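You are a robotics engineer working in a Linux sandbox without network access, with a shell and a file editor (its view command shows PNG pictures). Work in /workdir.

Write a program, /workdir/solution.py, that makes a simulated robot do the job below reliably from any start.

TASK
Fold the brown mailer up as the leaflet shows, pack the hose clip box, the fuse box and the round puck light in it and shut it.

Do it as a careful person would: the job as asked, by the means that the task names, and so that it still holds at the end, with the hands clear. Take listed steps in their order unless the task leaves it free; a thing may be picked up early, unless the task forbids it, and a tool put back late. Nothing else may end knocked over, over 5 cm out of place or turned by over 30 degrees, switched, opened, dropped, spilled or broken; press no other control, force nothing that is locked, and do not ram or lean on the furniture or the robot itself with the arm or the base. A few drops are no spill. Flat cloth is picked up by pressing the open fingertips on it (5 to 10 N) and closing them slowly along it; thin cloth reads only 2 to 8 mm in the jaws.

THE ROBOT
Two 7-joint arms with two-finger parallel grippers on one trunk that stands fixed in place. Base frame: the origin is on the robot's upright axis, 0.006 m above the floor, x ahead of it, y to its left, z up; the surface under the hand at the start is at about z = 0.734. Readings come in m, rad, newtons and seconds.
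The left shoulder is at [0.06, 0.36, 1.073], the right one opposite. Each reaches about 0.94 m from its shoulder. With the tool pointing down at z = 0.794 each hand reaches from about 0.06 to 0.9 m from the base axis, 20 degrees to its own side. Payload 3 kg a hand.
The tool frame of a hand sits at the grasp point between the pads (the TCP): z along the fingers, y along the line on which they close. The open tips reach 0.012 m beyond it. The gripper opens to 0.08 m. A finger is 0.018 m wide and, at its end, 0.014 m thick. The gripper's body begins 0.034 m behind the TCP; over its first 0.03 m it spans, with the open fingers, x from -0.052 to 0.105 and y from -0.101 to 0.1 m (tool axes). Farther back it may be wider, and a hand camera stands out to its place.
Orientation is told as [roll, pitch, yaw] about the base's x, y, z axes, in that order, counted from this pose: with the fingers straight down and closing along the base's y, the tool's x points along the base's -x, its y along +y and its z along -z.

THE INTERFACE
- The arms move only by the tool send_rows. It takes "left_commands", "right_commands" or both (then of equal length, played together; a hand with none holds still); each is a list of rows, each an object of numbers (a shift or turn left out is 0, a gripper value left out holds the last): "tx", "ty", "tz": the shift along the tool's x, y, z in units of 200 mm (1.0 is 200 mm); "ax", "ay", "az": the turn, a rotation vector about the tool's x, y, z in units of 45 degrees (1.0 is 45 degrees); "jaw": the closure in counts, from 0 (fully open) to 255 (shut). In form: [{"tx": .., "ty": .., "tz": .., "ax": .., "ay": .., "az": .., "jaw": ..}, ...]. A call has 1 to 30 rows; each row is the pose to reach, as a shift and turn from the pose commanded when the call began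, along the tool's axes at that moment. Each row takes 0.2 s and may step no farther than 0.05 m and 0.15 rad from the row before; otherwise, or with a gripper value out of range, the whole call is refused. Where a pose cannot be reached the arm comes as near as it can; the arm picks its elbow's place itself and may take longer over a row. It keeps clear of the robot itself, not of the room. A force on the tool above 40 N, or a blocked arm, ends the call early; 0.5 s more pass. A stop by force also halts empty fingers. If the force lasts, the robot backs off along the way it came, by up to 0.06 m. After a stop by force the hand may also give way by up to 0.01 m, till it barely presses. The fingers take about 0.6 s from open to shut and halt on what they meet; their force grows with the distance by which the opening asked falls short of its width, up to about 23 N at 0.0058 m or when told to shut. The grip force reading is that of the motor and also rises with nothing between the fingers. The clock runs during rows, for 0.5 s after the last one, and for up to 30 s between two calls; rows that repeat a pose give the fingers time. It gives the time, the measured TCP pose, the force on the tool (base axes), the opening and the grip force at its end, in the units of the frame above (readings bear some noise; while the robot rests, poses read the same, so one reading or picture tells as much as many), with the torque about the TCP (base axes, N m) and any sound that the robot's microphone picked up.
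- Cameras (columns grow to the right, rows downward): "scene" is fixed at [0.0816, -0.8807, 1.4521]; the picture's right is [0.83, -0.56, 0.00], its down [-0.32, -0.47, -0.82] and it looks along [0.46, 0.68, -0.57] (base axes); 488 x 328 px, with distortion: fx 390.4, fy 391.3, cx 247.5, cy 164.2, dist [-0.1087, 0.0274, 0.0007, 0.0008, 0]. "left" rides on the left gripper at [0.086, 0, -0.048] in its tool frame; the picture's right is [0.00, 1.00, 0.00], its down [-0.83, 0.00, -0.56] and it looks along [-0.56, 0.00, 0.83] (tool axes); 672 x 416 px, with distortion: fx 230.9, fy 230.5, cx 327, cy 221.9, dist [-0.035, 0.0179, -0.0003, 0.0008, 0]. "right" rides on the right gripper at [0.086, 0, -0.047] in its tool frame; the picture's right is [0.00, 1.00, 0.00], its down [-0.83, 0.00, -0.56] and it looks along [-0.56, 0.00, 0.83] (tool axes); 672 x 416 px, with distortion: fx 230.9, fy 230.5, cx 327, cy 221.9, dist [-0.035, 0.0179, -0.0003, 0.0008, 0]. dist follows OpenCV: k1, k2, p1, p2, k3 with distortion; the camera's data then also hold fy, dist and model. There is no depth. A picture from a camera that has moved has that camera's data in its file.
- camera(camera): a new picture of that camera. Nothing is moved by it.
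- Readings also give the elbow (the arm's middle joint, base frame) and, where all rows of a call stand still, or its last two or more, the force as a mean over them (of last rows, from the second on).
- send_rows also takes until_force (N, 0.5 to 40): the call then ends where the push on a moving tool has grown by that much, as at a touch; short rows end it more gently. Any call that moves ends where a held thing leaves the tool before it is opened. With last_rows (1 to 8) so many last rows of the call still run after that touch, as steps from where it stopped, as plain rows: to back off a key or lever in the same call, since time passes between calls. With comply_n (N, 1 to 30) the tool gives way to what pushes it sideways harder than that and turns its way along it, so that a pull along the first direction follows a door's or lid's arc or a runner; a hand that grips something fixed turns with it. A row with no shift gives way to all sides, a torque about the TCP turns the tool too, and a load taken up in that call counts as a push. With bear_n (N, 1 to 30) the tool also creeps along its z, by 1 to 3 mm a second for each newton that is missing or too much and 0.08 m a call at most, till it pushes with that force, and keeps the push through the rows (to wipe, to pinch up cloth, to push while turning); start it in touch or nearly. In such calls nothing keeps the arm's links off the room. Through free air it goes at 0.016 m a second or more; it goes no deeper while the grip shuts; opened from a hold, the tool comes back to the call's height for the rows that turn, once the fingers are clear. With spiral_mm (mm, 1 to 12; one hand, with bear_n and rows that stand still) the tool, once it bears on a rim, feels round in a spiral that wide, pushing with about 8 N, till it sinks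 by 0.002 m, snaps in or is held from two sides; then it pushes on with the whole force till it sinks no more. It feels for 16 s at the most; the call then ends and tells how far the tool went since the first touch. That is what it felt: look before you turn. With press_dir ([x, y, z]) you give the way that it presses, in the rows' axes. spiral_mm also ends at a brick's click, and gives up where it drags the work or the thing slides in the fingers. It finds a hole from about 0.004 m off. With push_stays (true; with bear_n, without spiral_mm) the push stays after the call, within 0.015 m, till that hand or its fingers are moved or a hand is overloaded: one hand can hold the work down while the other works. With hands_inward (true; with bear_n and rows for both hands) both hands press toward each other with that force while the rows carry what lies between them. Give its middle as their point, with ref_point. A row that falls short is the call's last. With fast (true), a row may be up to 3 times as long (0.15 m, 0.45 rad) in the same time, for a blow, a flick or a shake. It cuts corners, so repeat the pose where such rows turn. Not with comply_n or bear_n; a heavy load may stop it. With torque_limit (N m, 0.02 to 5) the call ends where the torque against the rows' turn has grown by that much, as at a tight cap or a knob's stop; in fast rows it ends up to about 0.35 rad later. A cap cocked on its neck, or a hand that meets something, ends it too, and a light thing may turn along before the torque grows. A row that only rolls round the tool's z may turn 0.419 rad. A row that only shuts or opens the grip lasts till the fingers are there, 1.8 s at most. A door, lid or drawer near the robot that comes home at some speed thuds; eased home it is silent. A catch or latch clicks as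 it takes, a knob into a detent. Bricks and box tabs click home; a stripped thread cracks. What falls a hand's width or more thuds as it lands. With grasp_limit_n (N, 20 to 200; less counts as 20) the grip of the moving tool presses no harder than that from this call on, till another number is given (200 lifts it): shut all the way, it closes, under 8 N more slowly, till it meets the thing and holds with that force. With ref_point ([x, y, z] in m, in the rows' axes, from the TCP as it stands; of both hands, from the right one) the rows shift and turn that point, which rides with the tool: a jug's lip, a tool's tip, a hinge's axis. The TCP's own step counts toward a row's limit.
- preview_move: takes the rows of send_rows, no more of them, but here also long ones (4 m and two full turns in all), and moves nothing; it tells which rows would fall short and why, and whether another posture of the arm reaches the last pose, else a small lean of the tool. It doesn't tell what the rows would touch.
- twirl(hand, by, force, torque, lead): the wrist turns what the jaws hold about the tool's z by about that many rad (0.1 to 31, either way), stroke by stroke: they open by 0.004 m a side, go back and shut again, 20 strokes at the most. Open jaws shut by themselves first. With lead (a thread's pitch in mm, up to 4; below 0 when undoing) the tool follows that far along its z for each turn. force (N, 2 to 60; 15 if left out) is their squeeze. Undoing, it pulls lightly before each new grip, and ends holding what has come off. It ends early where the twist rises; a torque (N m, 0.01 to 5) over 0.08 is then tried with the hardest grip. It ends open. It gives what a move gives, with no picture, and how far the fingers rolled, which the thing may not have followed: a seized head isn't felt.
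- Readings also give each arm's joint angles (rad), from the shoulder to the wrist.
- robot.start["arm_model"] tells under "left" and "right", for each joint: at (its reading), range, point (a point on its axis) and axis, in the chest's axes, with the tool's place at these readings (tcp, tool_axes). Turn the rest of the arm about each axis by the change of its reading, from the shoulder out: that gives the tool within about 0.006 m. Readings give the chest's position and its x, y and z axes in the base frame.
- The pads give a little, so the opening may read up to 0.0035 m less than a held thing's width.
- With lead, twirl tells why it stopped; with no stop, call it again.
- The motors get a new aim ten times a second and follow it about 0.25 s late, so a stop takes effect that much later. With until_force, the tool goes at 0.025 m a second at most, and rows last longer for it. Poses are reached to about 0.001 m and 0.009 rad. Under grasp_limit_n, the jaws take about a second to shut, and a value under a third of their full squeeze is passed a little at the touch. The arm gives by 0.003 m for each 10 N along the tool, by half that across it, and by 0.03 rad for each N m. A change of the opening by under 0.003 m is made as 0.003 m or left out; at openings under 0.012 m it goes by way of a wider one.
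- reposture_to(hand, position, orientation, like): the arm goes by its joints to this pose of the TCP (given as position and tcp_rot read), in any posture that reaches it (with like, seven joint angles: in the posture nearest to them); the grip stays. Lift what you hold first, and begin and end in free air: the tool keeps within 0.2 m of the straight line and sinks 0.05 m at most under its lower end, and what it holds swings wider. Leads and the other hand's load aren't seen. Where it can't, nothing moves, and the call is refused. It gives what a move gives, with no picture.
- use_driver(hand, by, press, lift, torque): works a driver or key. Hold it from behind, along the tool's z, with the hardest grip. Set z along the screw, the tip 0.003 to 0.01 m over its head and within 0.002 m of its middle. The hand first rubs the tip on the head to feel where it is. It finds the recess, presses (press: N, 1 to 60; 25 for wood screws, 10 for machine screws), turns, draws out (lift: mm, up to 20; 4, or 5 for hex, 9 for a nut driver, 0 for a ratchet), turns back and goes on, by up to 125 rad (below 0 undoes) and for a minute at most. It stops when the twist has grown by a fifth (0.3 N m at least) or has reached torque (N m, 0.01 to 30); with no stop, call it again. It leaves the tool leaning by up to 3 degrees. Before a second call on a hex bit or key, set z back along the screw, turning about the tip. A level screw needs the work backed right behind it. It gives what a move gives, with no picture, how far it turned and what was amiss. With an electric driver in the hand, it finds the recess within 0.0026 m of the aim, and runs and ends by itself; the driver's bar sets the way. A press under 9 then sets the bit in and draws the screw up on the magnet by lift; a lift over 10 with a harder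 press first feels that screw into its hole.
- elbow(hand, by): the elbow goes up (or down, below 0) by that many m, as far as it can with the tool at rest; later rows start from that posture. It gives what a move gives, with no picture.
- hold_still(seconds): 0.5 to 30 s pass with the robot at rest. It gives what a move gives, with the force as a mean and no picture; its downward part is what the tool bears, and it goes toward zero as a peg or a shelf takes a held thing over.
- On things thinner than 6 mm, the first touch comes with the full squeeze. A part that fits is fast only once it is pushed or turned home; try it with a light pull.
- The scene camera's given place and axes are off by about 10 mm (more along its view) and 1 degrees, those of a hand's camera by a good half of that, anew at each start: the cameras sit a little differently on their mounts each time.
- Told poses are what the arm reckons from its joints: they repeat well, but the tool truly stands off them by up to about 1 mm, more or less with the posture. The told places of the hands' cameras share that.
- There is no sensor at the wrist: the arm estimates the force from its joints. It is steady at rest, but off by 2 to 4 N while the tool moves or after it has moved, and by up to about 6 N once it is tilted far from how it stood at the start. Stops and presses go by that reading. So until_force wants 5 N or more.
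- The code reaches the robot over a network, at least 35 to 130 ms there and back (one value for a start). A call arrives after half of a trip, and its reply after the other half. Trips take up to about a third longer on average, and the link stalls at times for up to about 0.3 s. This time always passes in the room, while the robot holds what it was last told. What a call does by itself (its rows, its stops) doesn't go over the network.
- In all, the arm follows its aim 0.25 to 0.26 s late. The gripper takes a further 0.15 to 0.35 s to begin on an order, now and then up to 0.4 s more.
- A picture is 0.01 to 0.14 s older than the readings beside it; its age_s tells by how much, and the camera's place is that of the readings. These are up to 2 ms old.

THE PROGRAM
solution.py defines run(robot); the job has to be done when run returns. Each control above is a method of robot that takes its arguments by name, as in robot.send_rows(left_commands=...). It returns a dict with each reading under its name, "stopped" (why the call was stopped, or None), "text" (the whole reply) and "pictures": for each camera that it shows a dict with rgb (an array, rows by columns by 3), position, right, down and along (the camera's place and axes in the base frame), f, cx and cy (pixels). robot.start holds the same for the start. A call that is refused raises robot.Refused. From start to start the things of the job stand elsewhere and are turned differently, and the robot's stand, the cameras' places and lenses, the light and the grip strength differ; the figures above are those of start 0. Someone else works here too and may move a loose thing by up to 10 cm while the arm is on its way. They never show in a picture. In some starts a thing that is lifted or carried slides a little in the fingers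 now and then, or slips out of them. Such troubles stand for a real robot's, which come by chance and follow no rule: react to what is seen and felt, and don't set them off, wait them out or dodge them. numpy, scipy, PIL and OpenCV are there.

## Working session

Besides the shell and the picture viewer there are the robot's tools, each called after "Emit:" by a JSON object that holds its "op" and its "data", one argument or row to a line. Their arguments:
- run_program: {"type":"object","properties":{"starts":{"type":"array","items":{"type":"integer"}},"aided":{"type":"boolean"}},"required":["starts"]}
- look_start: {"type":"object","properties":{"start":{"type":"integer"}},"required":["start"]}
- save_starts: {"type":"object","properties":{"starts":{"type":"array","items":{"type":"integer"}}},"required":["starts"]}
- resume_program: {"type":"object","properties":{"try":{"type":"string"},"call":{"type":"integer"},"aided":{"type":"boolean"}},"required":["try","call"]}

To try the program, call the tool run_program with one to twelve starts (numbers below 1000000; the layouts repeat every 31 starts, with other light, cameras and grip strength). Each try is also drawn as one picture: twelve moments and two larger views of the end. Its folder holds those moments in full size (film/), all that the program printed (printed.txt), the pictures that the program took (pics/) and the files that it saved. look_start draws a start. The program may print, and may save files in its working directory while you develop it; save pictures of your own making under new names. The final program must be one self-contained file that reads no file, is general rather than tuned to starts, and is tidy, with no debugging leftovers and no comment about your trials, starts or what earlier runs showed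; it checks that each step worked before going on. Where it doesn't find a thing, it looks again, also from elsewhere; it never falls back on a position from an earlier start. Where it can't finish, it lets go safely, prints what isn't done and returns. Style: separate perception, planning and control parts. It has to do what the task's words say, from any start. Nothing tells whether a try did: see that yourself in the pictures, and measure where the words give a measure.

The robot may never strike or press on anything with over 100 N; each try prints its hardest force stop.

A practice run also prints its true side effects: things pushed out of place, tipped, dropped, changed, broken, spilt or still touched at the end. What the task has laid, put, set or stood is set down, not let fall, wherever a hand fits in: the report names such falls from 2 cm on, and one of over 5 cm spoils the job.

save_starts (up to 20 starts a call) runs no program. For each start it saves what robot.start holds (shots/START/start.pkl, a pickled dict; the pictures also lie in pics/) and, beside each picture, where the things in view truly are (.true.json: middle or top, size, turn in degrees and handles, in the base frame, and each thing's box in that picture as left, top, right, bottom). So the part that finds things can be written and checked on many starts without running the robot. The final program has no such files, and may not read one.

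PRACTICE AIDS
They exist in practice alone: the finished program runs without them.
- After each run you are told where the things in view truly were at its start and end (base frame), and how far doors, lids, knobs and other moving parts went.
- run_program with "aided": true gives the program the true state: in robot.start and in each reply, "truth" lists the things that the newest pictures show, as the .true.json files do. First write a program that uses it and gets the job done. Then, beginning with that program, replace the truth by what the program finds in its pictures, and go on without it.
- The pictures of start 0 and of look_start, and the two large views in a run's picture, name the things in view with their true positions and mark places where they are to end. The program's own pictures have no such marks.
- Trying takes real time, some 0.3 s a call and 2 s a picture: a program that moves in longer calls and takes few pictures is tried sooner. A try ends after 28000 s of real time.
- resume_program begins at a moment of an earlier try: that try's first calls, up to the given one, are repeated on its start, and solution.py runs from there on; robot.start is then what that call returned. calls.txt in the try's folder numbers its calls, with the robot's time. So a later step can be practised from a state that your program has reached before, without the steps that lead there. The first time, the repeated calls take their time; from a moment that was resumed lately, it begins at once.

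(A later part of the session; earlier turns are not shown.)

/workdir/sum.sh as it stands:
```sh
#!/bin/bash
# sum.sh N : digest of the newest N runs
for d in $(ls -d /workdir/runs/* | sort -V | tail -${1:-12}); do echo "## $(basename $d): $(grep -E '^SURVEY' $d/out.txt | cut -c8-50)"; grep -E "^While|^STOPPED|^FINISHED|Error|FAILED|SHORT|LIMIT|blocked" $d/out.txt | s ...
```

Emit:
{"op": "run_program", "data": {
  "starts": [20,26,6,10,104,29],
  "aided": true
}}

```text
start 20: the program ran to its end; ended at 1244 s after 586 calls; force stops 0; side effects: none; picture: runs/069_start20/film.png
truly, at the start (base frame, m): brown mailer middle [0.458, -0.099, 0.751], turned -89.0 degrees; hose clip box middle [0.473, -0.416, 0.759], turned 23.0 degrees; brown mailer inside top [0.462, -0.099, 0.753], turned -89.0 degrees; fuse box middle [0.613, 0.375, 0.759], turned -124.0 degrees; round puck light middle [0.581, 0.165, 0.759], turned 99.0 degrees; mailer leaflet middle [0.67, -0.502, 0.882], turned -91.0 degrees; brown mailer right lid wing middle [0.655, -0.213, 0.751], turned to 0.0 degrees (shut 90.0, open 0.0); brown mailer left inner wall middle [0.454, 0.113, 0.751], turned to 0.0 degrees (shut 90.0, open 0.0); brown mailer right back ear middle [0.556, -0.226, 0.751], turned to 0.0 degrees (shut 90.0, open 0.0); brown mailer left wall top middle [0.455, 0.076, 0.751], turned to 0.0 degrees (shut 90.0, open 0.0); brown mailer left back ear middle [0.552, 0.032, 0.751], turned to 0.0 degrees (shut 90.0, open 0.0); brown mailer left outer wall middle [0.455, 0.039, 0.751], turned to 0.0 degrees (shut 90.0, open 0.0); brown mailer right wall top middle [0.46, -0.273, 0.751], turned to 0.0 degrees (shut 90.0, open 0.0); brown mailer right inner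 wall middle [0.461, -0.31, 0.751], turned to 0.0 degrees (shut 90.0, open 0.0); brown mailer right outer wall middle [0.46, -0.236, 0.751], turned to 0.0 degrees (shut 90.0, open 0.0); brown mailer left lid wing middle [0.651, 0.022, 0.751], turned to 0.0 degrees (shut 90.0, open 0.0)
truly, at the end (base frame, m): brown mailer middle [0.512, 0.0, 0.751], turned 1.0 degrees; brown mailer left wall top middle [0.411, -0.001, 0.819], turned to 87.9 degrees (shut 90.0, open 0.0); brown mailer lid middle [0.512, 0.001, 0.817], turned to 91.1 degrees (shut 90.0, open 0.0); brown mailer back wall middle [0.511, 0.064, 0.785], turned to 91.0 degrees (shut 90.0, open 0.0); brown mailer front wall middle [0.512, -0.064, 0.785], turned to 89.3 degrees (shut 90.0, open 0.0); brown mailer tuck flap middle [0.512, -0.061, 0.784], turned to 88.5 degrees (shut 90.0, open 0.0); brown mailer left lid wing middle [0.421, 0.0, 0.792], turned to 94.2 degrees (shut 90.0, open 0.0); brown mailer left inner wall middle [0.415, -0.001, 0.786], turned to 91.5 degrees (shut 90.0, open 0.0); brown mailer left outer wall middle [0.408, -0.001, 0.785], turned to 89.6 degrees (shut 90.0, open 0.0); brown mailer right wall top middle [0.612, 0.002, 0.819], turned to 88.0 degrees (shut 90.0, open 0.0); brown mailer right inner wall middle [0.608, 0.002, 0.786], turned to 91.4 degrees (shut 90.0, open 0.0); brown mailer right outer wall middle [0.615, 0.002, 0.785], turned to 89.6 degrees (shut 90.0, open 0.0)
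truly, parts that move: brown mailer right lid wing turns from 90 (shut) to 0 (open) degrees: 0 at the start, 0 to 160.9 on the way, 93.5 at the end; brown mailer left inner wall turns from 90 (shut) to 0 (open) degrees: 0 at the start, 0 to 133.3 on the way, 91.5 at the end; brown mailer right back ear turns from 90 (shut) to 0 (open) degrees: 0 at the start, -19.4 to 148.1 on the way, 89.6 at the end; brown mailer left wall top turns from 90 (shut) to 0 (open) degrees: 0 at the start, 0 to 91 on the way, 87.9 at the end; brown mailer left back ear turns from 90 (shut) to 0 (open) degrees: 0 at the start, -19.4 to 147.4 on the way, 89.6 at the end; brown mailer left outer wall turns from 90 (shut) to 0 (open) degrees: 0 at the start, 0 to 90.4 on the way, 89.6 at the end; brown mailer right wall top turns from 90 (shut) to 0 (open) degrees: 0 at the start, -0.2 to 91.4 on the way, 88 at the end; brown mailer right inner wall turns from 90 (shut) to 0 (open) degrees: 0 at the start, 0 to 140.5 on the way, 91.4 at the end

start 26: the program ran to its end; ended at 1373 s after 644 calls; force stops 0; side effects: none; picture: runs/069_start26/film.png
truly, at the start (base frame, m): brown mailer middle [0.629, 0.04, 0.741], turned 70.0 degrees; hose clip box middle [0.435, -0.203, 0.749], turned -61.0 degrees; brown mailer inside top [0.625, 0.042, 0.743], turned 70.0 degrees; fuse box middle [0.589, 0.349, 0.749], turned 115.0 degrees; round puck light middle [0.404, 0.342, 0.749], turned -137.0 degrees; brown mailer left outer wall middle [0.582, -0.089, 0.741], turned to 0.0 degrees (shut 90.0, open 0.0); brown mailer left wall top middle [0.569, -0.124, 0.741], turned to 0.0 degrees (shut 90.0, open 0.0); brown mailer left back ear middle [0.494, -0.048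, 0.741], turned to 0.0 degrees (shut 90.0, open 0.0); brown mailer left inner wall middle [0.557, -0.159, 0.741], turned to 0.0 degrees (shut 90.0, open 0.0); brown mailer left front ear middle [0.676, -0.114, 0.741], turned to -0.0 degrees (shut 90.0, open 0.0); brown mailer left lid wing middle [0.405, -0.003, 0.741], turned to 0.0 degrees (shut 90.0, open 0.0); brown mailer back wall middle [0.537, 0.074, 0.741], turned to -0.0 degrees (shut 90.0, open 0.0); brown mailer right lid wing middle [0.486, 0.217, 0.741], turned to 0.0 degrees (shut 90.0, open 0.0); brown mailer right back ear middle [0.582, 0.194, 0.741], turned to 0.0 degrees (shut 90.0, open 0.0); brown mailer front wall middle [0.721, 0.007, 0.741], turned to 0.0 degrees (shut 90.0, open 0.0); brown mailer lid middle [0.446, 0.107, 0.741], turned to -0.0 degrees (shut 90.0, open 0.0)
truly, at the end (base frame, m): brown mailer middle [0.511, 0.007, 0.741], turned 0.0 degrees; brown mailer left wall top middle [0.411, 0.007, 0.809], turned to 87.6 degrees (shut 90.0, open 0.0); brown mailer lid middle [0.511, 0.008, 0.807], turned to 91.3 degrees (shut 90.0, open 0.0); brown mailer front wall middle [0.512, -0.057, 0.775], turned to 89.3 degrees (shut 90.0, open 0.0); brown mailer back wall middle [0.511, 0.071, 0.775], turned to 90.8 degrees (shut 90.0, open 0.0); brown mailer tuck flap middle [0.512, -0.054, 0.774], turned to 88.3 degrees (shut 90.0, open 0.0); brown mailer left lid wing middle [0.421, 0.007, 0.781], turned to 92.5 degrees (shut 90.0, open 0.0); brown mailer left inner wall middle [0.415, 0.007, 0.776], turned to 91.8 degrees (shut 90.0, open 0.0); brown mailer left outer wall middle [0.408, 0.007, 0.775], turned to 89.6 degrees (shut 90.0, open 0.0); brown mailer right wall top middle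 [0.612, 0.008, 0.809], turned to 87.6 degrees (shut 90.0, open 0.0); brown mailer right inner wall middle [0.608, 0.008, 0.776], turned to 91.8 degrees (shut 90.0, open 0.0); brown mailer right outer wall middle [0.615, 0.008, 0.775], turned to 89.6 degrees (shut 90.0, open 0.0)
truly, parts that move: brown mailer left outer wall turns from 90 (shut) to 0 (open) degrees: 0 at the start, 0 to 90.4 on the way, 89.6 at the end; brown mailer left wall top turns from 90 (shut) to 0 (open) degrees: 0 at the start, 0 to 91.1 on the way, 87.6 at the end; brown mailer left back ear turns from 90 (shut) to 0 (open) degrees: 0 at the start, -22 to 145.8 on the way, 89.6 at the end; brown mailer left inner wall turns from 90 (shut) to 0 (open) degrees: 0 at the start, 0 to 133 on the way, 91.8 at the end; brown mailer left front ear turns from 90 (shut) to 0 (open) degrees: -0 at the start, -19.9 to 151.5 on the way, 89.6 at the end; brown mailer left lid wing turns from 90 (shut) to 0 (open) degrees: 0 at the start, -0.6 to 158.6 on the way, 92.5 at the end; brown mailer back wall turns from 90 (shut) to 0 (open) degrees: -0 at the start, -0 to 145.7 on the way, 90.8 at the end; brown mailer right lid wing turns from 90 (shut) to 0 (open) degrees: 0 at the start, -1.5 to 158.6 on the way, 92.3 at the end

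start 6: the program ran to its end; ended at 336 s after 140 calls; force stops 1, the hardest at 40 N; side effects: none; picture: runs/069_start6/film.png
truly, at the start (base frame, m): brown mailer middle [0.423, 0.0, 0.745], turned -62.0 degrees; hose clip box middle [0.567, -0.311, 0.753], turned -10.0 degrees; brown mailer inside top [0.426, 0.002, 0.747], turned -62.0 degrees; fuse box middle [0.58, 0.318, 0.753], turned -108.0 degrees; round puck light middle [0.424, 0.33, 0.753], turned -140.0 degrees; brown mailer right back ear middle [0.568, -0.069, 0.745], turned to 0.0 degrees (shut 90.0, open 0.0); brown mailer right inner wall middle [0.522, -0.187, 0.745], turned to 0.0 degrees (shut 90.0, open 0.0); brown mailer right wall top middle [0.505, -0.155, 0.745], turned to 0.0 degrees (shut 90.0, open 0.0); brown mailer right outer wall middle [0.487, -0.122, 0.745], turned to 0.0 degrees (shut 90.0, open 0.0); brown mailer right lid wing middle [0.65, -0.013, 0.745], turned to 0.0 degrees (shut 90.0, open 0.0); brown mailer left lid wing middle [0.54, 0.195, 0.745], turned to 0.0 degrees (shut 90.0, open 0.0); brown mailer back wall middle [0.51, 0.046, 0.745], turned to -0.0 degrees (shut 90.0, open 0.0); brown mailer right front ear middle [0.398, -0.159, 0.745], turned to -0.0 degrees (shut 90.0, open 0.0); mailer leaflet middle [0.813, -0.319, 0.877], turned -106.0 degrees; brown mailer tuck flap middle [0.677, 0.134, 0.745], turned to -0.0 degrees (shut 90.0, open 0.0); brown mailer lid middle [0.595, 0.091, 0.745], turned to -0.0 degrees (shut 90.0, open 0.0)
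truly, at the end (base frame, m): brown mailer middle [0.459, 0.024, 0.745], turned -91.0 degrees; hose clip box middle [0.567, -0.311, 0.753], turned -10.0 degrees; brown mailer inside top [0.463, 0.024, 0.747], turned -91.0 degrees; fuse box middle [0.58, 0.318, 0.753], turned -108.0 degrees; round puck light middle [0.424, 0.33, 0.753], turned -140.0 degrees; brown mailer left front ear middle [0.389, 0.153, 0.778], turned to -13.3 degrees (shut 90.0, open 0.0); brown mailer right front ear middle [0.385, -0.103, 0.778], turned to -13.2 degrees (shut 90.0, open 0.0); brown mailer left outer wall middle [0.461, 0.162, 0.745], turned to 0.1 degrees (shut 90.0, open 0.0); brown mailer left wall top middle [0.462, 0.199, 0.746], turned to -0.1 degrees (shut 90.0, open 0.0); brown mailer left back ear middle [0.558, 0.152, 0.746], turned to 0.4 degrees (shut 90.0, open 0.0); brown mailer right outer wall middle [0.457, -0.113, 0.745], turned to 0.0 degrees (shut 90.0, open 0.0); brown mailer right back ear middle [0.554, -0.106, 0.745], turned to 0.1 degrees (shut 90.0, open 0.0); brown mailer right wall top middle [0.457, -0.151, 0.745], turned to 0.0 degrees (shut 90.0, open 0.0); brown mailer left inner wall middle [0.462, 0.236, 0.746], turned to -0.0 degrees (shut 90.0, open 0.0); brown mailer right inner wall middle [0.456, -0.187, 0.745], turned to -0.0 degrees (shut 90.0, open 0.0); brown mailer front wall middle [0.394, 0.025, 0.779], turned to 87.6 degrees (shut 90.0, open 0.0)
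truly, parts that move: brown mailer right back ear turns from 90 (shut) to 0 (open) degrees: 0 at the start, 0 to 0.1 on the way, 0.1 at the end; brown mailer right inner wall turns from 90 (shut) to 0 (open) degrees: 0 at the start, 0 to 0 on the way, -0 at the end; brown mailer right wall top turns from 90 (shut) to 0 (open) degrees: 0 at the start, 0 to 0 on the way, 0 at the end; brown mailer right outer wall turns from 90 (shut) to 0 (open) degrees: 0 at the start, 0 to 0.2 on the way, 0 at the end; brown mailer right lid wing turns from 90 (shut) to 0 (open) degrees: 0 at the start, 0 to 0 on the way, 0 at the end; brown mailer left lid wing turns from 90 (shut) to 0 (open) degrees: 0 at the start, 0 to 0 on the way, 0 at the end; brown mailer back wall turns from 90 (shut) to 0 (open) degrees: -0 at the start, -0 to -0 on the way, -0 at the end; brown mailer right front ear turns from 90 (shut) to 0 (open) degrees: -0 at the start, -27.9 to 0.1 on the way, -13.2 at the end

start 10: the program ran to its end; ended at 1279 s after 595 calls; force stops 0; side effects: none; picture: runs/069_start10/film.png
truly, at the start (base frame, m): brown mailer middle [0.6, 0.112, 0.747], turned -154.0 degrees; hose clip box middle [0.598, -0.431, 0.755], turned -38.0 degrees; brown mailer inside top [0.602, 0.108, 0.748], turned -154.0 degrees; fuse box middle [0.557, 0.319, 0.754], turned 41.0 degrees; round puck light middle [0.396, 0.326, 0.754], turned -155.0 degrees; brown mailer front wall middle [0.557, 0.199, 0.747], turned to 0.0 degrees (shut 90.0, open 0.0); brown mailer right front ear middle [0.442, 0.141, 0.747], turned to 0.0 degrees (shut 90.0, open 0.0); brown mailer right lid wing middle [0.582, -0.115, 0.747], turned to 0.0 degrees (shut 90.0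, open 0.0); brown mailer left front ear middle [0.673, 0.256, 0.747], turned to -0.0 degrees (shut 90.0, open 0.0); brown mailer tuck flap middle [0.728, -0.145, 0.747], turned to 0.0 degrees (shut 90.0, open 0.0); brown mailer lid middle [0.687, -0.062, 0.747], turned to -0.0 degrees (shut 90.0, open 0.0); brown mailer right back ear middle [0.528, -0.032, 0.747], turned to 0.0 degrees (shut 90.0, open 0.0); brown mailer right outer wall middle [0.477, 0.051, 0.747], turned to 0.0 degrees (shut 90.0, open 0.0); brown mailer back wall middle [0.644, 0.024, 0.747], turned to 0.0 degrees (shut 90.0, open 0.0); brown mailer left outer wall middle [0.724, 0.173, 0.747], turned to -0.0 degrees (shut 90.0, open 0.0); mailer leaflet middle [0.869, -0.346, 0.878], turned -62.0 degrees
truly, at the end (base frame, m): brown mailer middle [0.511, -0.001, 0.747], turned 1.0 degrees; brown mailer left wall top middle [0.411, -0.003, 0.815], turned to 87.8 degrees (shut 90.0, open 0.0); brown mailer lid middle [0.511, 0.0, 0.812], turned to 91.5 degrees (shut 90.0, open 0.0); brown mailer back wall middle [0.51, 0.063, 0.781], turned to 90.7 degrees (shut 90.0, open 0.0); brown mailer front wall middle [0.512, -0.065, 0.78], turned to 89.3 degrees (shut 90.0, open 0.0); brown mailer tuck flap middle [0.512, -0.062, 0.779], turned to 88.1 degrees (shut 90.0, open 0.0); brown mailer left lid wing middle [0.421, -0.002, 0.787], turned to 94.2 degrees (shut 90.0, open 0.0); brown mailer left outer wall middle [0.407, -0.003, 0.781], turned to 89.6 degrees (shut 90.0, open 0.0); brown mailer right wall top middle [0.611, 0.001, 0.815], turned to 87.8 degrees (shut 90.0, open 0.0); brown mailer right inner wall middle [0.607, 0.001, 0.781], turned to 91.6 degrees (shut 90.0, open 0.0);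 brown mailer right outer wall middle [0.614, 0.001, 0.781], turned to 89.6 degrees (shut 90.0, open 0.0)
truly, parts that move: brown mailer front wall turns from 90 (shut) to 0 (open) degrees: 0 at the start, 0 to 143.7 on the way, 89.3 at the end; brown mailer right front ear turns from 90 (shut) to 0 (open) degrees: 0 at the start, -20 to 152.4 on the way, 89.6 at the end; brown mailer right lid wing turns from 90 (shut) to 0 (open) degrees: 0 at the start, 0 to 162.2 on the way, 94.4 at the end; brown mailer left front ear turns from 90 (shut) to 0 (open) degrees: -0 at the start, -20 to 151.4 on the way, 89.6 at the end; brown mailer tuck flap turns from 90 (shut) to 0 (open) degrees: 0 at the start, 0 to 108.5 on the way, 88.1 at the end; brown mailer lid turns from 90 (shut) to 0 (open) degrees: -0 at the start, -4.5 to 91.5 on the way, 91.5 at the end; brown mailer right back ear turns from 90 (shut) to 0 (open) degrees: 0 at the start, -20 to 148.4 on the way, 89.6 at the end; brown mailer right outer wall turns from 90 (shut) to 0 (open) degrees: 0 at the start, 0 to 90.4 on the way, 89.6 at the end

start 104: the program ran to its end; ended at 1224 s after 574 calls; force stops 0; side effects: none; picture: runs/069_start104/film.png
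truly, at the start (base frame, m): brown mailer middle [0.629, 0.1, 0.746], turned 170.0 degrees; hose clip box middle [0.576, -0.287, 0.754], turned -76.0 degrees; brown mailer inside top [0.628, 0.096, 0.747], turned 170.0 degrees; fuse box middle [0.718, 0.347, 0.753], turned 13.0 degrees; round puck light middle [0.472, 0.363, 0.753], turned 117.0 degrees; brown mailer tuck flap middle [0.581, -0.183, 0.746], turned to -0.0 degrees (shut 90.0, open 0.0); brown mailer left lid wing middle [0.712, -0.112, 0.746], turned to 0.0 degrees (shut 90.0, open 0.0); brown mailer lid middle [0.596, -0.092, 0.746], turned to -0.0 degrees (shut 90.0, open 0.0); brown mailer back wall middle [0.612, 0.003, 0.746], turned to -0.0 degrees (shut 90.0, open 0.0); brown mailer left back ear middle [0.739, -0.017, 0.746], turned to 0.0 degrees (shut 90.0, open 0.0); brown mailer right front ear middle [0.518, 0.217, 0.746], turned to -0.0 degrees (shut 90.0, open 0.0); brown mailer right lid wing middle [0.48, -0.073, 0.746], turned to 0.0 degrees (shut 90.0, open 0.0); brown mailer right inner wall middle [0.42, 0.135, 0.746], turned to 0.0 degrees (shut 90.0, open 0.0); brown mailer right wall top middle [0.456, 0.129, 0.746], turned to 0.0 degrees (shut 90.0, open 0.0); brown mailer right outer wall middle [0.493, 0.123, 0.746], turned to 0.0 degrees (shut 90.0, open 0.0); brown mailer right back ear middle [0.486, 0.026, 0.746], turned to 0.0 degrees (shut 90.0, open 0.0)
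truly, at the end (base frame, m): brown mailer middle [0.512, -0.002, 0.746], turned 2.0 degrees; brown mailer left wall top middle [0.412, -0.006, 0.814], turned to 87.1 degrees (shut 90.0, open 0.0); brown mailer lid middle [0.512, -0.002, 0.811], turned to 91.1 degrees (shut 90.0, open 0.0); brown mailer back wall middle [0.51, 0.061, 0.78], turned to 91.0 degrees (shut 90.0, open 0.0); brown mailer front wall middle [0.515, -0.067, 0.78], turned to 89.3 degrees (shut 90.0, open 0.0); brown mailer left lid wing middle [0.421, -0.005, 0.786], turned to 91.4 degrees (shut 90.0, open 0.0); brown mailer left inner wall middle [0.416, -0.006, 0.781], turned to 92.3 degrees (shut 90.0, open 0.0); brown mailer left outer wall middle [0.409, -0.006, 0.78], turned to 89.6 degrees (shut 90.0, open 0.0); brown mailer right wall top middle [0.613, 0.002, 0.814], turned to 87.7 degrees (shut 90.0, open 0.0); brown mailer right inner wall middle [0.609, 0.001, 0.781], turned to 91.7 degrees (shut 90.0, open 0.0); brown mailer right outer wall middle [0.616, 0.002, 0.78], turned to 89.6 degrees (shut 90.0, open 0.0)
truly, parts that move: brown mailer tuck flap turns from 90 (shut) to 0 (open) degrees: -0 at the start, -0 to 111.8 on the way, 88.5 at the end; brown mailer left lid wing turns from 90 (shut) to 0 (open) degrees: 0 at the start, 0 to 158.6 on the way, 91.4 at the end; brown mailer lid turns from 90 (shut) to 0 (open) degrees: -0 at the start, -1.2 to 91.2 on the way, 91.1 at the end; brown mailer back wall turns from 90 (shut) to 0 (open) degrees: -0 at the start, -0 to 145.6 on the way, 91 at the end; brown mailer left back ear turns from 90 (shut) to 0 (open) degrees: 0 at the start, -21.8 to 141.4 on the way, 89.6 at the end; brown mailer right front ear turns from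 90 (shut) to 0 (open) degrees: -0 at the start, -17.5 to 151.9 on the way, 89.6 at the end; brown mailer right lid wing turns from 90 (shut) to 0 (open) degrees: 0 at the start, 0 to 159.4 on the way, 93.1 at the end; brown mailer right inner wall turns from 90 (shut) to 0 (open) degrees: 0 at the start, 0 to 139.1 on the way, 91.7 at the end

start 29: the program ran to its end; ended at 1218 s after 574 calls; force stops 0; side effects: none; picture: runs/069_start29/film.png
truly, at the start (base frame, m): brown mailer middle [0.389, 0.01, 0.748], turned -76.0 degrees; hose clip box middle [0.372, -0.443, 0.756], turned 96.0 degrees; brown mailer inside top [0.393, 0.011, 0.75], turned -76.0 degrees; fuse box middle [0.654, 0.252, 0.756], turned -152.0 degrees; round puck light middle [0.382, 0.369, 0.756], turned -11.0 degrees; brown mailer left lid wing middle [0.552, 0.17, 0.748], turned to 0.0 degrees (shut 90.0, open 0.0); mailer leaflet middle [0.693, -0.355, 0.879], turned -75.0 degrees; brown mailer left back ear middle [0.453, 0.158, 0.748], turned to 0.0 degrees (shut 90.0, open 0.0); brown mailer right lid wing middle [0.607, -0.058, 0.748], turned to 0.0 degrees (shut 90.0, open 0.0); brown mailer tuck flap middle [0.669, 0.078, 0.748], turned to -0.0 degrees (shut 90.0, open 0.0); brown mailer right back ear middle [0.514, -0.092, 0.748], turned to 0.0 degrees (shut 90.0, open 0.0); brown mailer lid middle [0.578, 0.056, 0.748], turned to -0.0 degrees (shut 90.0, open 0.0); brown mailer left inner wall middle [0.34, 0.216, 0.748], turned to 0.0 degrees (shut 90.0, open 0.0); brown mailer left wall top middle [0.348, 0.18, 0.748], turned to 0.0 degrees (shut 90.0, open 0.0); brown mailer right inner wall middle [0.439, -0.195, 0.748], turned to 0.0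 degrees (shut 90.0, open 0.0); brown mailer left outer wall middle [0.357, 0.144, 0.748], turned to 0.0 degrees (shut 90.0, open 0.0)
truly, at the end (base frame, m): brown mailer middle [0.512, 0.055, 0.748], turned 1.0 degrees; brown mailer left wall top middle [0.411, 0.054, 0.816], turned to 88.0 degrees (shut 90.0, open 0.0); brown mailer lid middle [0.512, 0.056, 0.814], turned to 91.4 degrees (shut 90.0, open 0.0); brown mailer back wall middle [0.511, 0.118, 0.782], turned to 90.7 degrees (shut 90.0, open 0.0); brown mailer front wall middle [0.512, -0.01, 0.782], turned to 89.3 degrees (shut 90.0, open 0.0); brown mailer tuck flap middle [0.512, -0.006, 0.781], turned to 88.2 degrees (shut 90.0, open 0.0); brown mailer left lid wing middle [0.421, 0.055, 0.788], turned to 93.6 degrees (shut 90.0, open 0.0); brown mailer left inner wall middle [0.415, 0.054, 0.783], turned to 91.4 degrees (shut 90.0, open 0.0); brown mailer left outer wall middle [0.408, 0.054, 0.782], turned to 89.6 degrees (shut 90.0, open 0.0); brown mailer right wall top middle [0.612, 0.056, 0.816], turned to 87.7 degrees (shut 90.0, open 0.0); brown mailer right inner wall middle [0.608, 0.056, 0.783], turned to 91.7 degrees (shut 90.0, open 0.0); brown mailer right outer wall middle [0.615, 0.056, 0.782], turned to 89.6 degrees (shut 90.0, open 0.0); mailer leaflet middle [0.693, -0.355, 0.879], turned -75.0 degrees
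truly, parts that move: brown mailer left lid wing turns from 90 (shut) to 0 (open) degrees: 0 at the start, 0 to 161 on the way, 93.6 at the end; brown mailer left back ear turns from 90 (shut) to 0 (open) degrees: 0 at the start, -21.5 to 144.1 on the way, 89.6 at the end; brown mailer right lid wing turns from 90 (shut) to 0 (open) degrees: 0 at the start, 0 to 160.6 on the way, 94.1 at the end; brown mailer tuck flap turns from 90 (shut) to 0 (open) degrees: -0 at the start, -0 to 110.1 on the way, 88.2 at the end; brown mailer right back ear turns from 90 (shut) to 0 (open) degrees: 0 at the start, -21.5 to 147.5 on the way, 89.6 at the end; brown mailer lid turns from 90 (shut) to 0 (open) degrees: -0 at the start, -2 to 91.4 on the way, 91.4 at the end; brown mailer left inner wall turns from 90 (shut) to 0 (open) degrees: 0 at the start, 0 to 134.2 on the way, 91.4 at the end; brown mailer left wall top turns from 90 (shut) to 0 (open) degrees: 0 at the start, 0 to 91.1 on the way, 88 at the end
```

```bash
cd /workdir && ./sum.sh 6
```

```text
## 069_start6: [422.8   0.6  27.8] 744.2 |M -0 -1 -1 y0| [
[35] slide_flat+8.find_table R(-83 -180 12.4) F(-0 1 -3) g0.0 |M -0 1 -1 y0| stopped in row 10 (right hand): LIMIT 40 N
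STOPPED could not raise the front wall
## 069_start10: [600.1 112.4 -63.6] 745.2 |M 1 1 0 y-0| [ -
FINISHED
## 069_start20: [457.4 -98.2   1. ] 750.3 |M 1 -1 -1 y-0| [
While trying to pack the round puck light: the left hand met something
FINISHED
## 069_start26: [629.4  40.3 160.1] 740.1 |M 0 0 -1 y-0| [-
While making room: the right hand met something
While making room: the blank caught on something
FINISHED
## 069_start29: [389.2   9.8  13.6] 746.9 |M -0 0 -0 y0| [-
  [308] SEE1 FAILED [509.2 240.3  -4.9] |M -0 -0 -0 y-0| 29/0.94
  [341] SEE1 FAILED [510.5 242.6  -5.1] |M -1 0 -0 y0| 30/1.00
  [385] SEE1 FAILED [511.1 244.   -5.5] |M -1 1 -0 y0| 23/1.00
FINISHED
## 069_start104: [628.5 100.3 -99.6] 744.6 |M 0 1 -0 y-0| [ 
FINISHED
```

```bash
cd /workdir && grep "SEE2\|raise_front_wall+1[0-2]\|\[3[3-5]\]" runs/069_start6/out.txt | cut -c1-200; grep -B5 "met something\|caught on" runs/069_start20/out.txt runs/069_start26/out.txt | cut -c18-200
```

```text
[33] slide_flat+5.approach R(-83 -179 43.8) F(-0 2 -1) g0.0 |M -0 -1 -1 y0|
[34] slide_flat+6.creep R(-83 -180 17.4) F(-0 3 -2) g0.0 |M -0 -1 -1 y0|
[35] slide_flat+8.find_table R(-83 -180 12.4) F(-0 1 -3) g0.0 |M -0 1 -1 y0| stopped in row 10 (right hand): LIMIT 40 N
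  [44] SEE2  [421.8   1.8  27.4] |M -0 -1 -1 y1| 260/0.98
  [64] SEE2  [452.3  22.1   0.7] |M -0 -0 -1 y0| 282/0.99
[78] raise_front_wall+10.follow L(-70 92 45.3) F(-6 0 11) g79.0 |M 4 1 -1 y-1| F=143 Lfe=-14 Rfe=-14
[79] raise_front_wall+11.wait L(-70 91 44.3) F(-3 1 8) g79.5 R(36 -67 16.8) F(-2 0 21) g80.0 |M 4 1 -1 y-1| F=145 Lfe=-24 Rfe=-24
[80] raise_front_wall+12.follow L(-149 110 129.7) F(2 -1 -1) g80.0 |M 4 1 -1 y-1| F=85 Lfe=-10 Rfe=-10
  [89] SEE2  [455.1  22.5   0.4] |M -0 -0 -1 y-0| 258/0.93 F=-66(85) Lfe=-0(-10) Rfe=-0(-10)
[103] raise_front_wall+10.follow L(-71 92 44.1) F(-7 3 10) g79.0 |M 2 0 -1 y-0| F=145 Lfe=-22 Rfe=-22
[104] raise_front_wall+11.wait L(-70 92 43.6) F(-6 0 8) g79.2 R(34 -68 16.7) F(-4 -3 20) g80.0 |M 2 0 -1 y-0| Lfe=-27 Rfe=-27
[105] raise_front_wall+12.follow L(-150 110 129.5) F(1 1 0) g80.0 |M 2 0 -1 y-0| F=87 Lfe=-12 Rfe=-12
  [114] SEE2  [456.9  23.4  -0.2] |M 0 -0 -1 y0| 258/0.93 F=-68(87) Lfe=0(-12) Rfe=0(-12)
[129] raise_front_wall+10.follow L(-71 93 43.8) F(-6 1 11) g79.0 |M 2 1 -1 y0| F=146 Lfe=-24 Rfe=-25
[130] raise_front_wall+11.wait L(-71 93 43.1) F(-4 1 9) g79.2 R(34 -67 16.6) F(-5 -5 20) g79.9 |M 2 1 -1 y-1| Lfe=-28 Rfe=-28
[131] raise_front_wall+12.follow L(-150 111 129.5) F(0 -1 0) g80.0 |M 3 1 -1 y-1| F=88 Lfe=-13 Rfe=-13
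  [140] SEE2  [459.2  24.6  -0.8] |M -0 -1 -1 y-0| 258/0.93 F=-69(88) Lfe=0(-13) Rfe=0(-13)
out.txt-== 10 pack the round puck light @420
out.txt-  [420] THING white 3 [190.5 248.2   3. ] true [195.  248.9   8.7] 0
out.txt-[424] pick+6.approach L(193 248 120.0) F(-0 0 -0) g80.0 |M 1 -1 -1 y-0|
out.txt-[426] pick+11.travel L(193 249 44.1) F(-2 1 -1) g80.0 |M 1 -1 -1 y-0|
out.txt-[427] pick+12.creep L(193 249 28.4) F(1 1 2) g80.0 |M 1 -1 -1 y-0| stopped in row 5 (left hand): TOUCH
out.txt:While trying to pack the round puck light: the left hand met something

out.txt-SURVEY [629.4  40.3 160.1] 740.1 |M 0 0 -1 y-0| [-3.7 -1.6  4.   0.6 -0.1  0. ] [ 7.5 -2.1 -9.9  0.4 -0.4  0.6] sites [470.  20.   0.] [450.  40.   0.] [540.   0.   0.] [490. 
out.txt-== 0 raise the front wall @25
out.txt-[28] pick+6.approach R(99 295 120.1) F(-0 1 2) g80.0 |M 0 0 -1 y-0|
out.txt-[30] pick+11.travel R(99 295 44.5) F(-1 0 1) g70.1 |M 0 0 -1 y-0|
out.txt-[31] pick+12.creep R(98 295 31.9) F(0 1 2) g70.1 |M 0 0 -1 y-0| stopped in row 5 (right hand): TOUCH
out.txt:While making room: the right hand met something

out.txt-[122] slide_flat+6.creep R(-81 -180 18.5) F(-1 -1 2) g0.0 |M 0 -0 -1 y-0|
out.txt-[123] slide_flat+8.find_table R(-81 -179 11.6) F(-0 -1 2) g0.0 |M 0 -0 -1 y-0| stopped in row 13 (right hand): TOUCH
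out.txt-[124] slide_flat+9.follow R(-82 -180 13.0) F(0 -0 1) g0.0 |M 0 -0 -1 y-0|
out.txt-[125] slide_flat+10.play L(176 81 12.9) F(0 -0 1) g0.0 R(-209 27 12.0) F(-1 -2 2) g0.0 |M -11 51 -1 y-54|
out.txt-[126] slide_flat+10.play L(170 25 12.9) F(-2 -1 0) g0.0 R(-209 129 12.0) F(-1 0 1) g0.0 |M -17 69 -1 y-78| stopped in row 13 (right hand): TOUCH
out.txt:While making room: the blank caught on something
```

```bash
cd /workdir && cat src/b_perception.py; cat dev/rp.py
```

```text
# ======================================================================================================
# Perception: outlines of known shapes, fitted to the colours in the hand cameras' pictures
# ======================================================================================================


class View:
    """One picture of a hand camera, freed of distortion and sorted by colour."""

    def __init__(self, hand, picture, mount, fingers):
        self.hand, self.mount = hand, mount
        self.place = 1000 * vec(*picture["position"])
        self.axes = np.array([picture["right"], picture["down"], picture["along"]], float).T
        self.focal, self.middle = vec(picture["f"], picture.get("fy", picture["f"])), vec(picture["cx"], picture["cy"])
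        lens = np.vstack([np.c_[np.diag(self.focal), self.middle], (0, 0, 1)])
        rgb = cv2.undistort(np.float32(picture["rgb"]), lens, vec(*picture.get("dist", (0, 0, 0, 0))))
        red, green, blue = cv2.split(cv2.GaussianBlur(rgb, (0, 0), 0.8) + 8)
        self.green, r, b = green, np.log(red / green), np.log(blue / green)
        clear = (green > 14) & (cv2.dilate(self.render(fingers), np.ones((5, 5))) == 0)
        table = clear & (r < -0.06) & (b > -0.22) & (b < 0.16) & (b < -r * 0.6)
        teal = table & (r < -0.16)
        top = self._table_top(teal)
        card = clear & (r > 0.07) & (r < 0.52) & (b < -0.17)
        self.masks = {"table": table, "teal": teal, "card": card & top, "clear": clear,
                      "red": top & clear & (r > 0.65) & (b > -0.45),
                      "blue": top & clear & (b > 0.27) & (r < -0.3),
                      "white": top & clear & (abs(r) < 0.11) & (abs(b) < 0.17) & (green > 1.2 * cv2.blur(green, (151, 151)))}
        self.rgb = cv2.GaussianBlur(rgb, (0, 0), 0.6)
        self.vote = np.float32(card & top) - table

    @staticmethod
    def _table_top(teal):
        _, labels, stats, _ = cv2.connectedComponentsWithStats(cv2.erode(np.uint8(teal), np.ones((3, 3))))
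        large = stats[:, cv2.CC_STAT_AREA] > 400
        large[0] = False
        top = np.zeros(teal.shape, np.uint8)
        if large.any():
            cv2.fillConvexPoly(top, cv2.convexHull(cv2.findNonZero(np.uint8(large[labels]))), 1)
        return top > 0

    def pose(self, mount=None):
        """The camera's place and axes, corrected for how it sits on its mount (3 shifts, 3 turns)."""
        mount = self.mount if mount is None else mount
        return self.place + self.axes @ mount[:3], self.axes @ cv2.Rodrigues(np.radians(mount[3:]))[0]

    def project(self, points, mount=None):
        """Pixels and depths of points in the base frame."""
        place, axes = self.pose(mount)
        local = (points - place) @ axes
        return self.middle + self.focal * local[..., :2] / np.maximum(local[..., 2:], 5), local[..., 2]

    def on_level(self, pixels, z):
        """Where the pixels' rays meet the level z."""
        place, axes = self.pose()
        rays = np.c_[(pixels - self.middle) / self.focal, np.ones(len(pixels))] @ axes.T
        return place + rays * (z - place[2]) / np.minimum(rays[:, 2:], -1e-3)

    def render(self, solids):
        mask = np.zeros(self.green.shape, np.uint8)
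        pixels = np.int32(8 * self.project(np.vstack(solids))[0])
        for part in np.split(pixels, np.cumsum([len(s) for s in solids])[:-1]):
            cv2.fillConvexPoly(mask, cv2.convexHull(part), 1, shift=3)
        return mask

    def edge_images(self, colour):
        """What lies inside an outline of that colour, what lies outside, and what falls across it."""
        inside = np.float32(self.masks[colour])
        outside = np.float32(self.masks["table"] if colour == "card" else self.masks["clear"] & ~self.masks[colour])
        if colour == "white":
            return inside, outside, cv2.GaussianBlur(inside, (0, 0), 1)
        return inside, outside, self.rgb @ np.float32({"card": (1, 0, -1), "red": (1, -1, 0), "blue": (0, -1, 1)}[colour])


def sample(image, pixels):
    return cv2.remap(image, np.float32(pixels[..., 0]), np.float32(pixels[..., 1]), cv2.INTER_LINEAR)


def outline_samples(view, solids):
    """Points on the solids' common outline: as weights of their corners, and with outward normals."""
    corners = np.vstack(solids)
    pixels, depths = view.project(corners)
    weights, normals, hulls, first = [], [], [], 0
    for solid in solids:
        ring = first + cv2.convexHull(np.float32(pixels[first:first + len(solid)]), returnPoints=False).ravel()
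        first += len(solid)
        runs = pixels[np.roll(ring, -1)] - pixels[ring]
        lengths = np.linalg.norm(runs, axis=1) + 1e-9
        outward = np.c_[runs[:, 1], -runs[:, 0]] / lengths[:, None]
        hulls.append((outward, (outward * pixels[ring]).sum(1)))
        for a, b, length, normal in zip(ring, np.roll(ring, -1), lengths, outward):
            count = min(round(length / 6), 30) if min(depths[a], depths[b]) > 20 else 0
            block = np.zeros((count, len(corners)))
            block[:, a] = (np.arange(count) + 0.5) / max(count, 1)
            block[:, b] = 1 - block[:, a]
            weights.append(block)
            normals.append(np.tile(normal, (count, 1)))
    weights, normals = np.vstack(weights), np.vstack(normals)
    spots = view.project(weights @ corners)[0]
    keep = ((spots > 4) & (spots < vec(*view.vote.shape[::-1]) - 5)).all(1)
    for (outward, offsets), reach in itertools.product(hulls, (0.5, 4)):
        keep &= ((spots + reach * normals) @ outward.T - offsets).max(1) > 0
    return weights[keep], spots[keep], normals[keep]


def find_edges(images, spots, normals, reach):
    """How far along each normal the nearest edge lies (nan: none), and whether the spot is in plain sight."""
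    steps = np.arange(-reach - 3, reach + 3.1, 0.5)
    inside, outside, level = (sample(i, spots[:, None] + steps[:, None] * normals[:, None]) for i in images)
    slope = level[:, 4:-6] - level[:, 6:-4]
    before, peak, after = slope[:, :-2], slope[:, 1:-1], slope[:, 2:]
    edge = (peak >= before) & (peak > after) & (inside[:, :-12] > 0.5) & (outside[:, 12:] > 0.5)
    edge &= peak > 0.15 * (level[:, :-12] - level[:, 12:])
    places = steps[6:-6] + 0.25 * (after - before) / np.maximum(2 * peak - before - after, 1e-6)
    nearest = np.where(edge, abs(places), np.inf).argmin(1)
    found = np.where(edge.any(1), places[np.arange(len(spots)), nearest], np.nan)
    known = (inside + outside)[:, len(steps) // 2 + np.array([-6, 6])] > 0.5
    return found, known.all(1)


Fit = namedtuple("Fit", "state matched share")  # share: of the outline in sight, the part that lies on an edge


def fit_outline(solids, guess, slack, views, colour="card", calibrate=False, prior=None):
    """Fit the values named in slack (each with its expected spread), and if asked the cameras' mounts."""
    names, prior = list(slack), prior or guess
    images = [view.edge_images(colour) for view in views]
    extra = [0.0] * (12 if calibrate else 0)
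    values, expected = vec(*(guess[n] for n in names), *extra), vec(*(prior[n] for n in names), *extra)
    spread = vec(*slack.values(), *([6, 6, 8, 0.7, 0.7, 0.7] * 2)[:len(extra)])

    def unpack(v):
        return {**guess, **dict(zip(names, v))}, dict(zip(HANDS, v[len(names):].reshape(-1, 6)))

    def across(v, edges):
        state, mounts = unpack(v)
        corners = np.vstack(solids(state))
        return np.concatenate([(view.project(w @ corners, mounts.get(view.hand))[0] * n).sum(1) for view, w, n in edges])

    for reach in (16, 12, 8, 5, 3, 3):
        state, mounts = unpack(values)
        edges, targets, in_sight = [], [], 0
        for view, image in zip(views, images):
            view.mount[:] = mounts.get(view.hand, view.mount)
            weights, spots, normals = outline_samples(view, solids(state))
            if len(spots):
                found, known = find_edges(image, spots, normals, reach)
                hit = ~np.isnan(found)
                edges.append((view, weights[hit], normals[hit]))
                targets.append(((spots * normals).sum(1) + found)[hit])
                in_sight += (known | hit).sum()
        if sum(map(len, targets)) < 6:
            return Fit(guess, 0, 0.0)
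        targets = np.concatenate(targets)
        error = targets - across(values, edges)
        slopes = np.array([(across(values + 0.01 * d, edges) - targets + error) / 0.01 for d in np.eye(len(values))]).T
        slopes[abs(slopes) < 0.05] = 0  # an edge next to a crease tells nothing of its angle
        step = np.zeros(len(values))
        for _ in range(4):
            trust = 1 / (1 + ((error - slopes @ step) / (reach / 4)) ** 2)
            normal = slopes.T * trust @ slopes + np.diag(spread ** -2)
            step = np.linalg.solve(normal, slopes.T * trust @ error + (expected - values) / spread ** 2)
        values = values + step
    matched = int((abs(error - slopes @ step) < 1.5).sum())
    return Fit(unpack(values)[0], matched, matched / in_sight)


def cover(state, views):
    """How many more pixels of card than of table the mailer's model covers."""
    solids = mailer_solids(state)
    return sum(view.vote[view.render(solids) > 0].sum() for view in views)


def climb(guess, slack, views):
    """Move the values named in slack till the cover is best."""
    def score(state):
        return cover(state, views) - 60 * sum(abs(state[name] - guess[name]) / slack[name] for name in slack)

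    state, best = guess, score(guess)
    for scale in (1, 0.5, 0.2, 0.08):
        better = True
        while better:
            better = False
            for name, way in itertools.product(slack, (1, -1)):
                trial = {**state, name: state[name] + way * scale * slack[name]}
                value = score(trial)
                if value > best:
                    state, best, better = trial, value, True
    return best, state


class Table:
    """Maps of the table top: how far a place lies inside its edges, and how far from what stands on it."""

    CELL = 10
    GRID = np.stack(np.meshgrid(np.arange(0, 1300, CELL), np.arange(-1000, 1000, CELL), 0, indexing="ij"), -1)[:, :, 0]

    def __init__(self, views, blank):
        teal = np.zeros(self.GRID.shape[:2], bool)
        for view in views:
            pixels, depths = view.project(self.GRID + (0, 0, blank["z"]))
            near = np.linalg.norm(self.GRID[..., :2] - view.place[:2], axis=-1) < 800
            teal |= (sample(np.float32(view.masks["teal"]), pixels) > 0.9) & (depths > 100) & near
        free = cv2.morphologyEx(np.uint8(teal), cv2.MORPH_OPEN, np.ones((3, 3))) | self.paint(mailer_solids(blank))
        free = cv2.morphologyEx(free, cv2.MORPH_CLOSE, np.ones((3, 3)))
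        _, labels, stats, _ = cv2.connectedComponentsWithStats(free)
        bare = teal & (labels == 1 + stats[1:, cv2.CC_STAT_AREA].argmax())
        top = cv2.fillConvexPoly(np.zeros_like(free), cv2.convexHull(cv2.findNonZero(np.uint8(bare))), 1)
        covered = top & ~free
        bulky = cv2.morphologyEx(covered, cv2.MORPH_OPEN, cv2.getStructuringElement(cv2.MORPH_ELLIPSE, (11, 11)))
        standing = covered & cv2.dilate(bulky, np.ones((11, 11)))
        behind = (np.cumsum(top, axis=0) > 0) & (top == 0)
        beside = ~cv2.dilate(top, np.ones((1, 13))).any(axis=0)
        self.inside = self.distances(top > 0)
        self.room = self.distances(~((standing > 0) | behind | beside))

    @classmethod
    def cells(cls, points):
        return (points[..., :2] - cls.GRID[0, 0, :2])[..., ::-1] / cls.CELL

    @classmethod
    def paint(cls, shapes):
        """The cells under these convex shapes."""
        mask = np.zeros(cls.GRID.shape[:2], np.uint8)
        for shape in shapes:
            cv2.fillConvexPoly(mask, cv2.convexHull(np.int32(8 * cls.cells(shape))), 1, shift=3)
        return mask

    @classmethod
    def distances(cls, region):
        """For each cell, how deep it lies in the region (below 0: outside)."""
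        deep, far = (cv2.distanceTransform(np.uint8(m), cv2.DIST_L2, 5).clip(0, 200) for m in (region, ~region))
        return cls.CELL * np.where(region, deep - 0.5, 0.5 - far)

    @classmethod
    def read(cls, field, points):
        return map_coordinates(field, np.moveaxis(cls.cells(points), -1, 0)[::-1], order=1, mode="nearest")


class Scene:
    """What has been seen: the cameras' mounts, the mailer's state, the table."""

    def __init__(self):
        self.mounts = {hand: np.zeros(6) for hand in HANDS}
        self.mailer = self.table = None
        self.latched = set()  # the sides whose tabs were heard to click

    def find_blank(self, views):
        """Search the middle of the table for the flat blank, at any turn."""
        flat = {**dict.fromkeys(PANELS, 0.0), "z": TABLE_HEIGHT}
        seeds = [{**flat, "x": 550 - 75 * heading(yaw)[0], "y": y - 75 * heading(yaw)[1], "yaw": yaw}
                 for yaw in range(0, 360, 45) for y in (-100, 100)]
        rough = max((climb(seed, {"x": 50, "y": 50, "yaw": 20}, views[-2:]) for seed in seeds), key=lambda c: c[0])[1]
        return self.calibrate(views, rough, 20)

    def calibrate(self, views, blank, height_spread):
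        """Fit the flat blank and both cameras' mounts to all views; true if every view agrees."""
        slack = {"x": 20, "y": 20, "yaw": 5}
        fit = fit_outline(mailer_solids, blank, {**slack, "z": height_spread}, views, calibrate=True)
        singles = [fit_outline(mailer_solids, fit.state, slack, [view]).state for view in views]
        if fit.share < 0.7 or fit.matched < 50 * len(views) or any(apart(fit.state, s) > 5 for s in singles):
            for mount in self.mounts.values():
                mount[:] = 0
            return False
        self.mailer = fit.state
        return True

    def play(self, crease):
        """By how much a crease may have moved unseen: hardly, if its panel lies flat or is latched."""
        panel, raised = crease, False
        while panel != "base":
            panel, raised = PANELS[panel][0], raised or self.mailer[panel] > 5
        side = crease.split()[0]
        held = crease in ("front wall", "back wall") and self.latched or side in self.latched and "wing" not in crease
        return 1.5 if held else 8 if raised else 0.5

    def locate_mailer(self, views, hoped=None, likely=False):
        """Find the mailer again; hoped names creases that were worked on, with the angles aimed at."""
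        hoped = hoped or {}
        slack = {"x": 20, "y": 20, "yaw": 5, **{name: self.play(name) for name in PANELS}, **dict.fromkeys(hoped, 20)}
        steps = {"x": 40, "y": 40, "yaw": 12, **dict.fromkeys(hoped, 25)}
        shapes = [{**self.mailer, **hoped}, self.mailer][:2 if hoped else 1]
        for turns in ([0], [-60, -30, 30, 60]):
            seeds = [{**shape, "yaw": shape["yaw"] + extra} for shape in shapes for extra in turns]
            (_, rough), seed = max(((climb(seed, steps, views), seed) for seed in seeds), key=lambda c: c[0][0])
            prior = {**seed, **{name: rough[name] for name in ("x", "y", "yaw")}}
            fit = fit_outline(mailer_solids, rough, slack, views, prior=prior)
            if fit.share > 0.6 and fit.matched > 30:
                self.mailer = self.weigh_creases(fit.state, hoped, views, 100 if likely else -100)
                return True
        return False

    def weigh_creases(self, state, hoped, views, favour):
        """Where card hides card, the outline leaves an angle open: the likelier one stands unless the views deny it."""
        for crease, aim in hoped.items():
            for angle, margin in ((self.mailer[crease], favour), (aim, -favour)):
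                trial = {**state, crease: angle}
                if abs(angle - state[crease]) > 15 and cover(trial, views) > cover(state, views) + margin:
                    state = trial
        return state

    def locate_thing(self, thing, views, level=0):
        """The state of a thing that lies this far above the table, or None."""
        z, fits = self.mailer["z"] + level, []
        slack = {"x": 10, "y": 10, "yaw": 15, "oversize": 1 if thing.round else 0.1}
        for view in views:
            mask = cv2.morphologyEx(np.uint8(view.masks[thing.colour]), cv2.MORPH_OPEN, np.ones((3, 3)))
            for blob in cv2.findContours(mask, cv2.RETR_EXTERNAL, cv2.CHAIN_APPROX_SIMPLE)[0]:
                ground = view.on_level(cv2.convexHull(blob)[:, 0], z + 0.7 * thing.height)
                (x, y), sides, yaw = cv2.minAreaRect(np.float32(ground[:, :2]))
                place = vec(x, y)[None]
                if (min(sides) < 0.6 * thing.width or not 0.6 * thing.length < max(sides) < 1.7 * thing.length
                        or Table.read(self.table.inside, place) < -10 or Table.read(self.table.room, place) < 5):
                    continue
                for extra in [0] if thing.round else [0, 45, 90, 135]:
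                    guess = {"x": x, "y": y, "z": z, "yaw": yaw + extra, "oversize": 0}
                    fits.append(fit_outline(thing.solids, guess, slack, views, thing.colour))
        best = max(fits, key=lambda fit: fit.matched * fit.share, default=None)
        return best.state if best and best.share > 0.5 else None


def seat_in_hand(thing, view, pose):
    """How a held box sits: shifted away from the camera, slid down, and tilted; None if it isn't seen."""
    def solids(seat):
        corners = (thing.body() - (0, 0, GRIP_HEIGHT)) @ turn(1, seat["tilt"]).T + (seat["shift"], 0, -TIP - seat["drop"])
        return [corners @ (pose.axes @ CARRY.T @ FINGERS_DOWN).T + pose.place]
    slack = {"shift": 10, "drop": 2, "tilt": 8}
    fits = [fit_outline(solids, {"shift": shift, "drop": 0, "tilt": 0}, slack, [view], thing.colour) for shift in (0, -8, 8)]
    best = max(fits, key=lambda fit: fit.matched)
    return best.state if best.share > 0.4 else None


TABLE_HEIGHT = 740  # only where the search for the true height begins


def apart(one, other):
    """How far two places of the mailer differ, at most, over its base."""
    return np.linalg.norm(Frame.of(one).outward(BASE) - Frame.of(other).outward(BASE), axis=1).max()


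"""load a run's pictures as Views"""
import sys,glob,pickle,numpy as np,cv2
from PIL import Image
exec(''.join(open(f).read() for f in sorted(glob.glob('/workdir/src/*.py'))))
np.set_printoptions(precision=1,suppress=True,linewidth=200)
class Run:
    def __init__(s,name):
        s.d=glob.glob(f'/workdir/runs/{name}')[0]; s.L=pickle.load(open(s.d+'/log.pkl','rb')); s.pics=s.L['pics']; s.marks=s.L['marks']
    def scene(s,n):
        k=max([k for k in s.marks if k<=n] or [min(s.marks)]); S=s.marks[k]; sc=Scene(); sc.mailer,sc.mounts,sc.latched=dict(S['mailer']),S['mounts'],set(S['latched'])
        sc.table=Table.__new__(Table); sc.table.inside,sc.table.room=np.float32(S['inside']),np.float32(S['room']); return sc
    def file(s,n): return sorted(glob.glob(s.d+'/pics/*.png'),key=lambda f:int(f.split('/')[-1].split('_')[0]))[sorted(s.pics).index(n)-len(s.pics)]
    def rgb(s,n): return np.array(Image.open(s.file(n)).convert('RGB'))
    def show(s,ns,masks=True,out='/tmp/m.png',solids=None):
        rows=[]
        for n in ns:
            v=s.view(n); im=s.rgb(n)
            if solids is not None:
                d=s.pics[n][1]; K=np.array([[d['f'],0,d['cx']],[0,d['fy'],d['cy']],[0,0,1]]); im=cv2.undistort(im,K,np.array(d['dist']))
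                for so in solids: cv2.polylines(im,[cv2.convexHull(np.int32(v.project(so)[0]))],True,(255,255,0),1)
            m=v.masks; k=np.uint8(np.clip(np.dstack([m['red']*255+m['card']*140+m['white']*255,m['table']*90+m['teal']*40+m['card']*90+m['white']*255,m['blue']*255+m['white']*255]),0,255))
            rows.append(np.vstack([im,k]) if masks else im)
        while len(rows)%2 and len(rows)>1: rows.append(rows[0]*0)
        Image.fromarray(np.vstack([np.hstack(rows[i:i+2]) for i in range(0,len(rows),2)])).save(out)
    def view(s,n):
        cam,data,pose,truth=s.pics[n]; return View(cam,{**data,'rgb':s.rgb(n)},s.scene(n).mounts[cam],finger_solids(Pose(*pose)))
    def truth(s,n): return s.pics[n][3]
```

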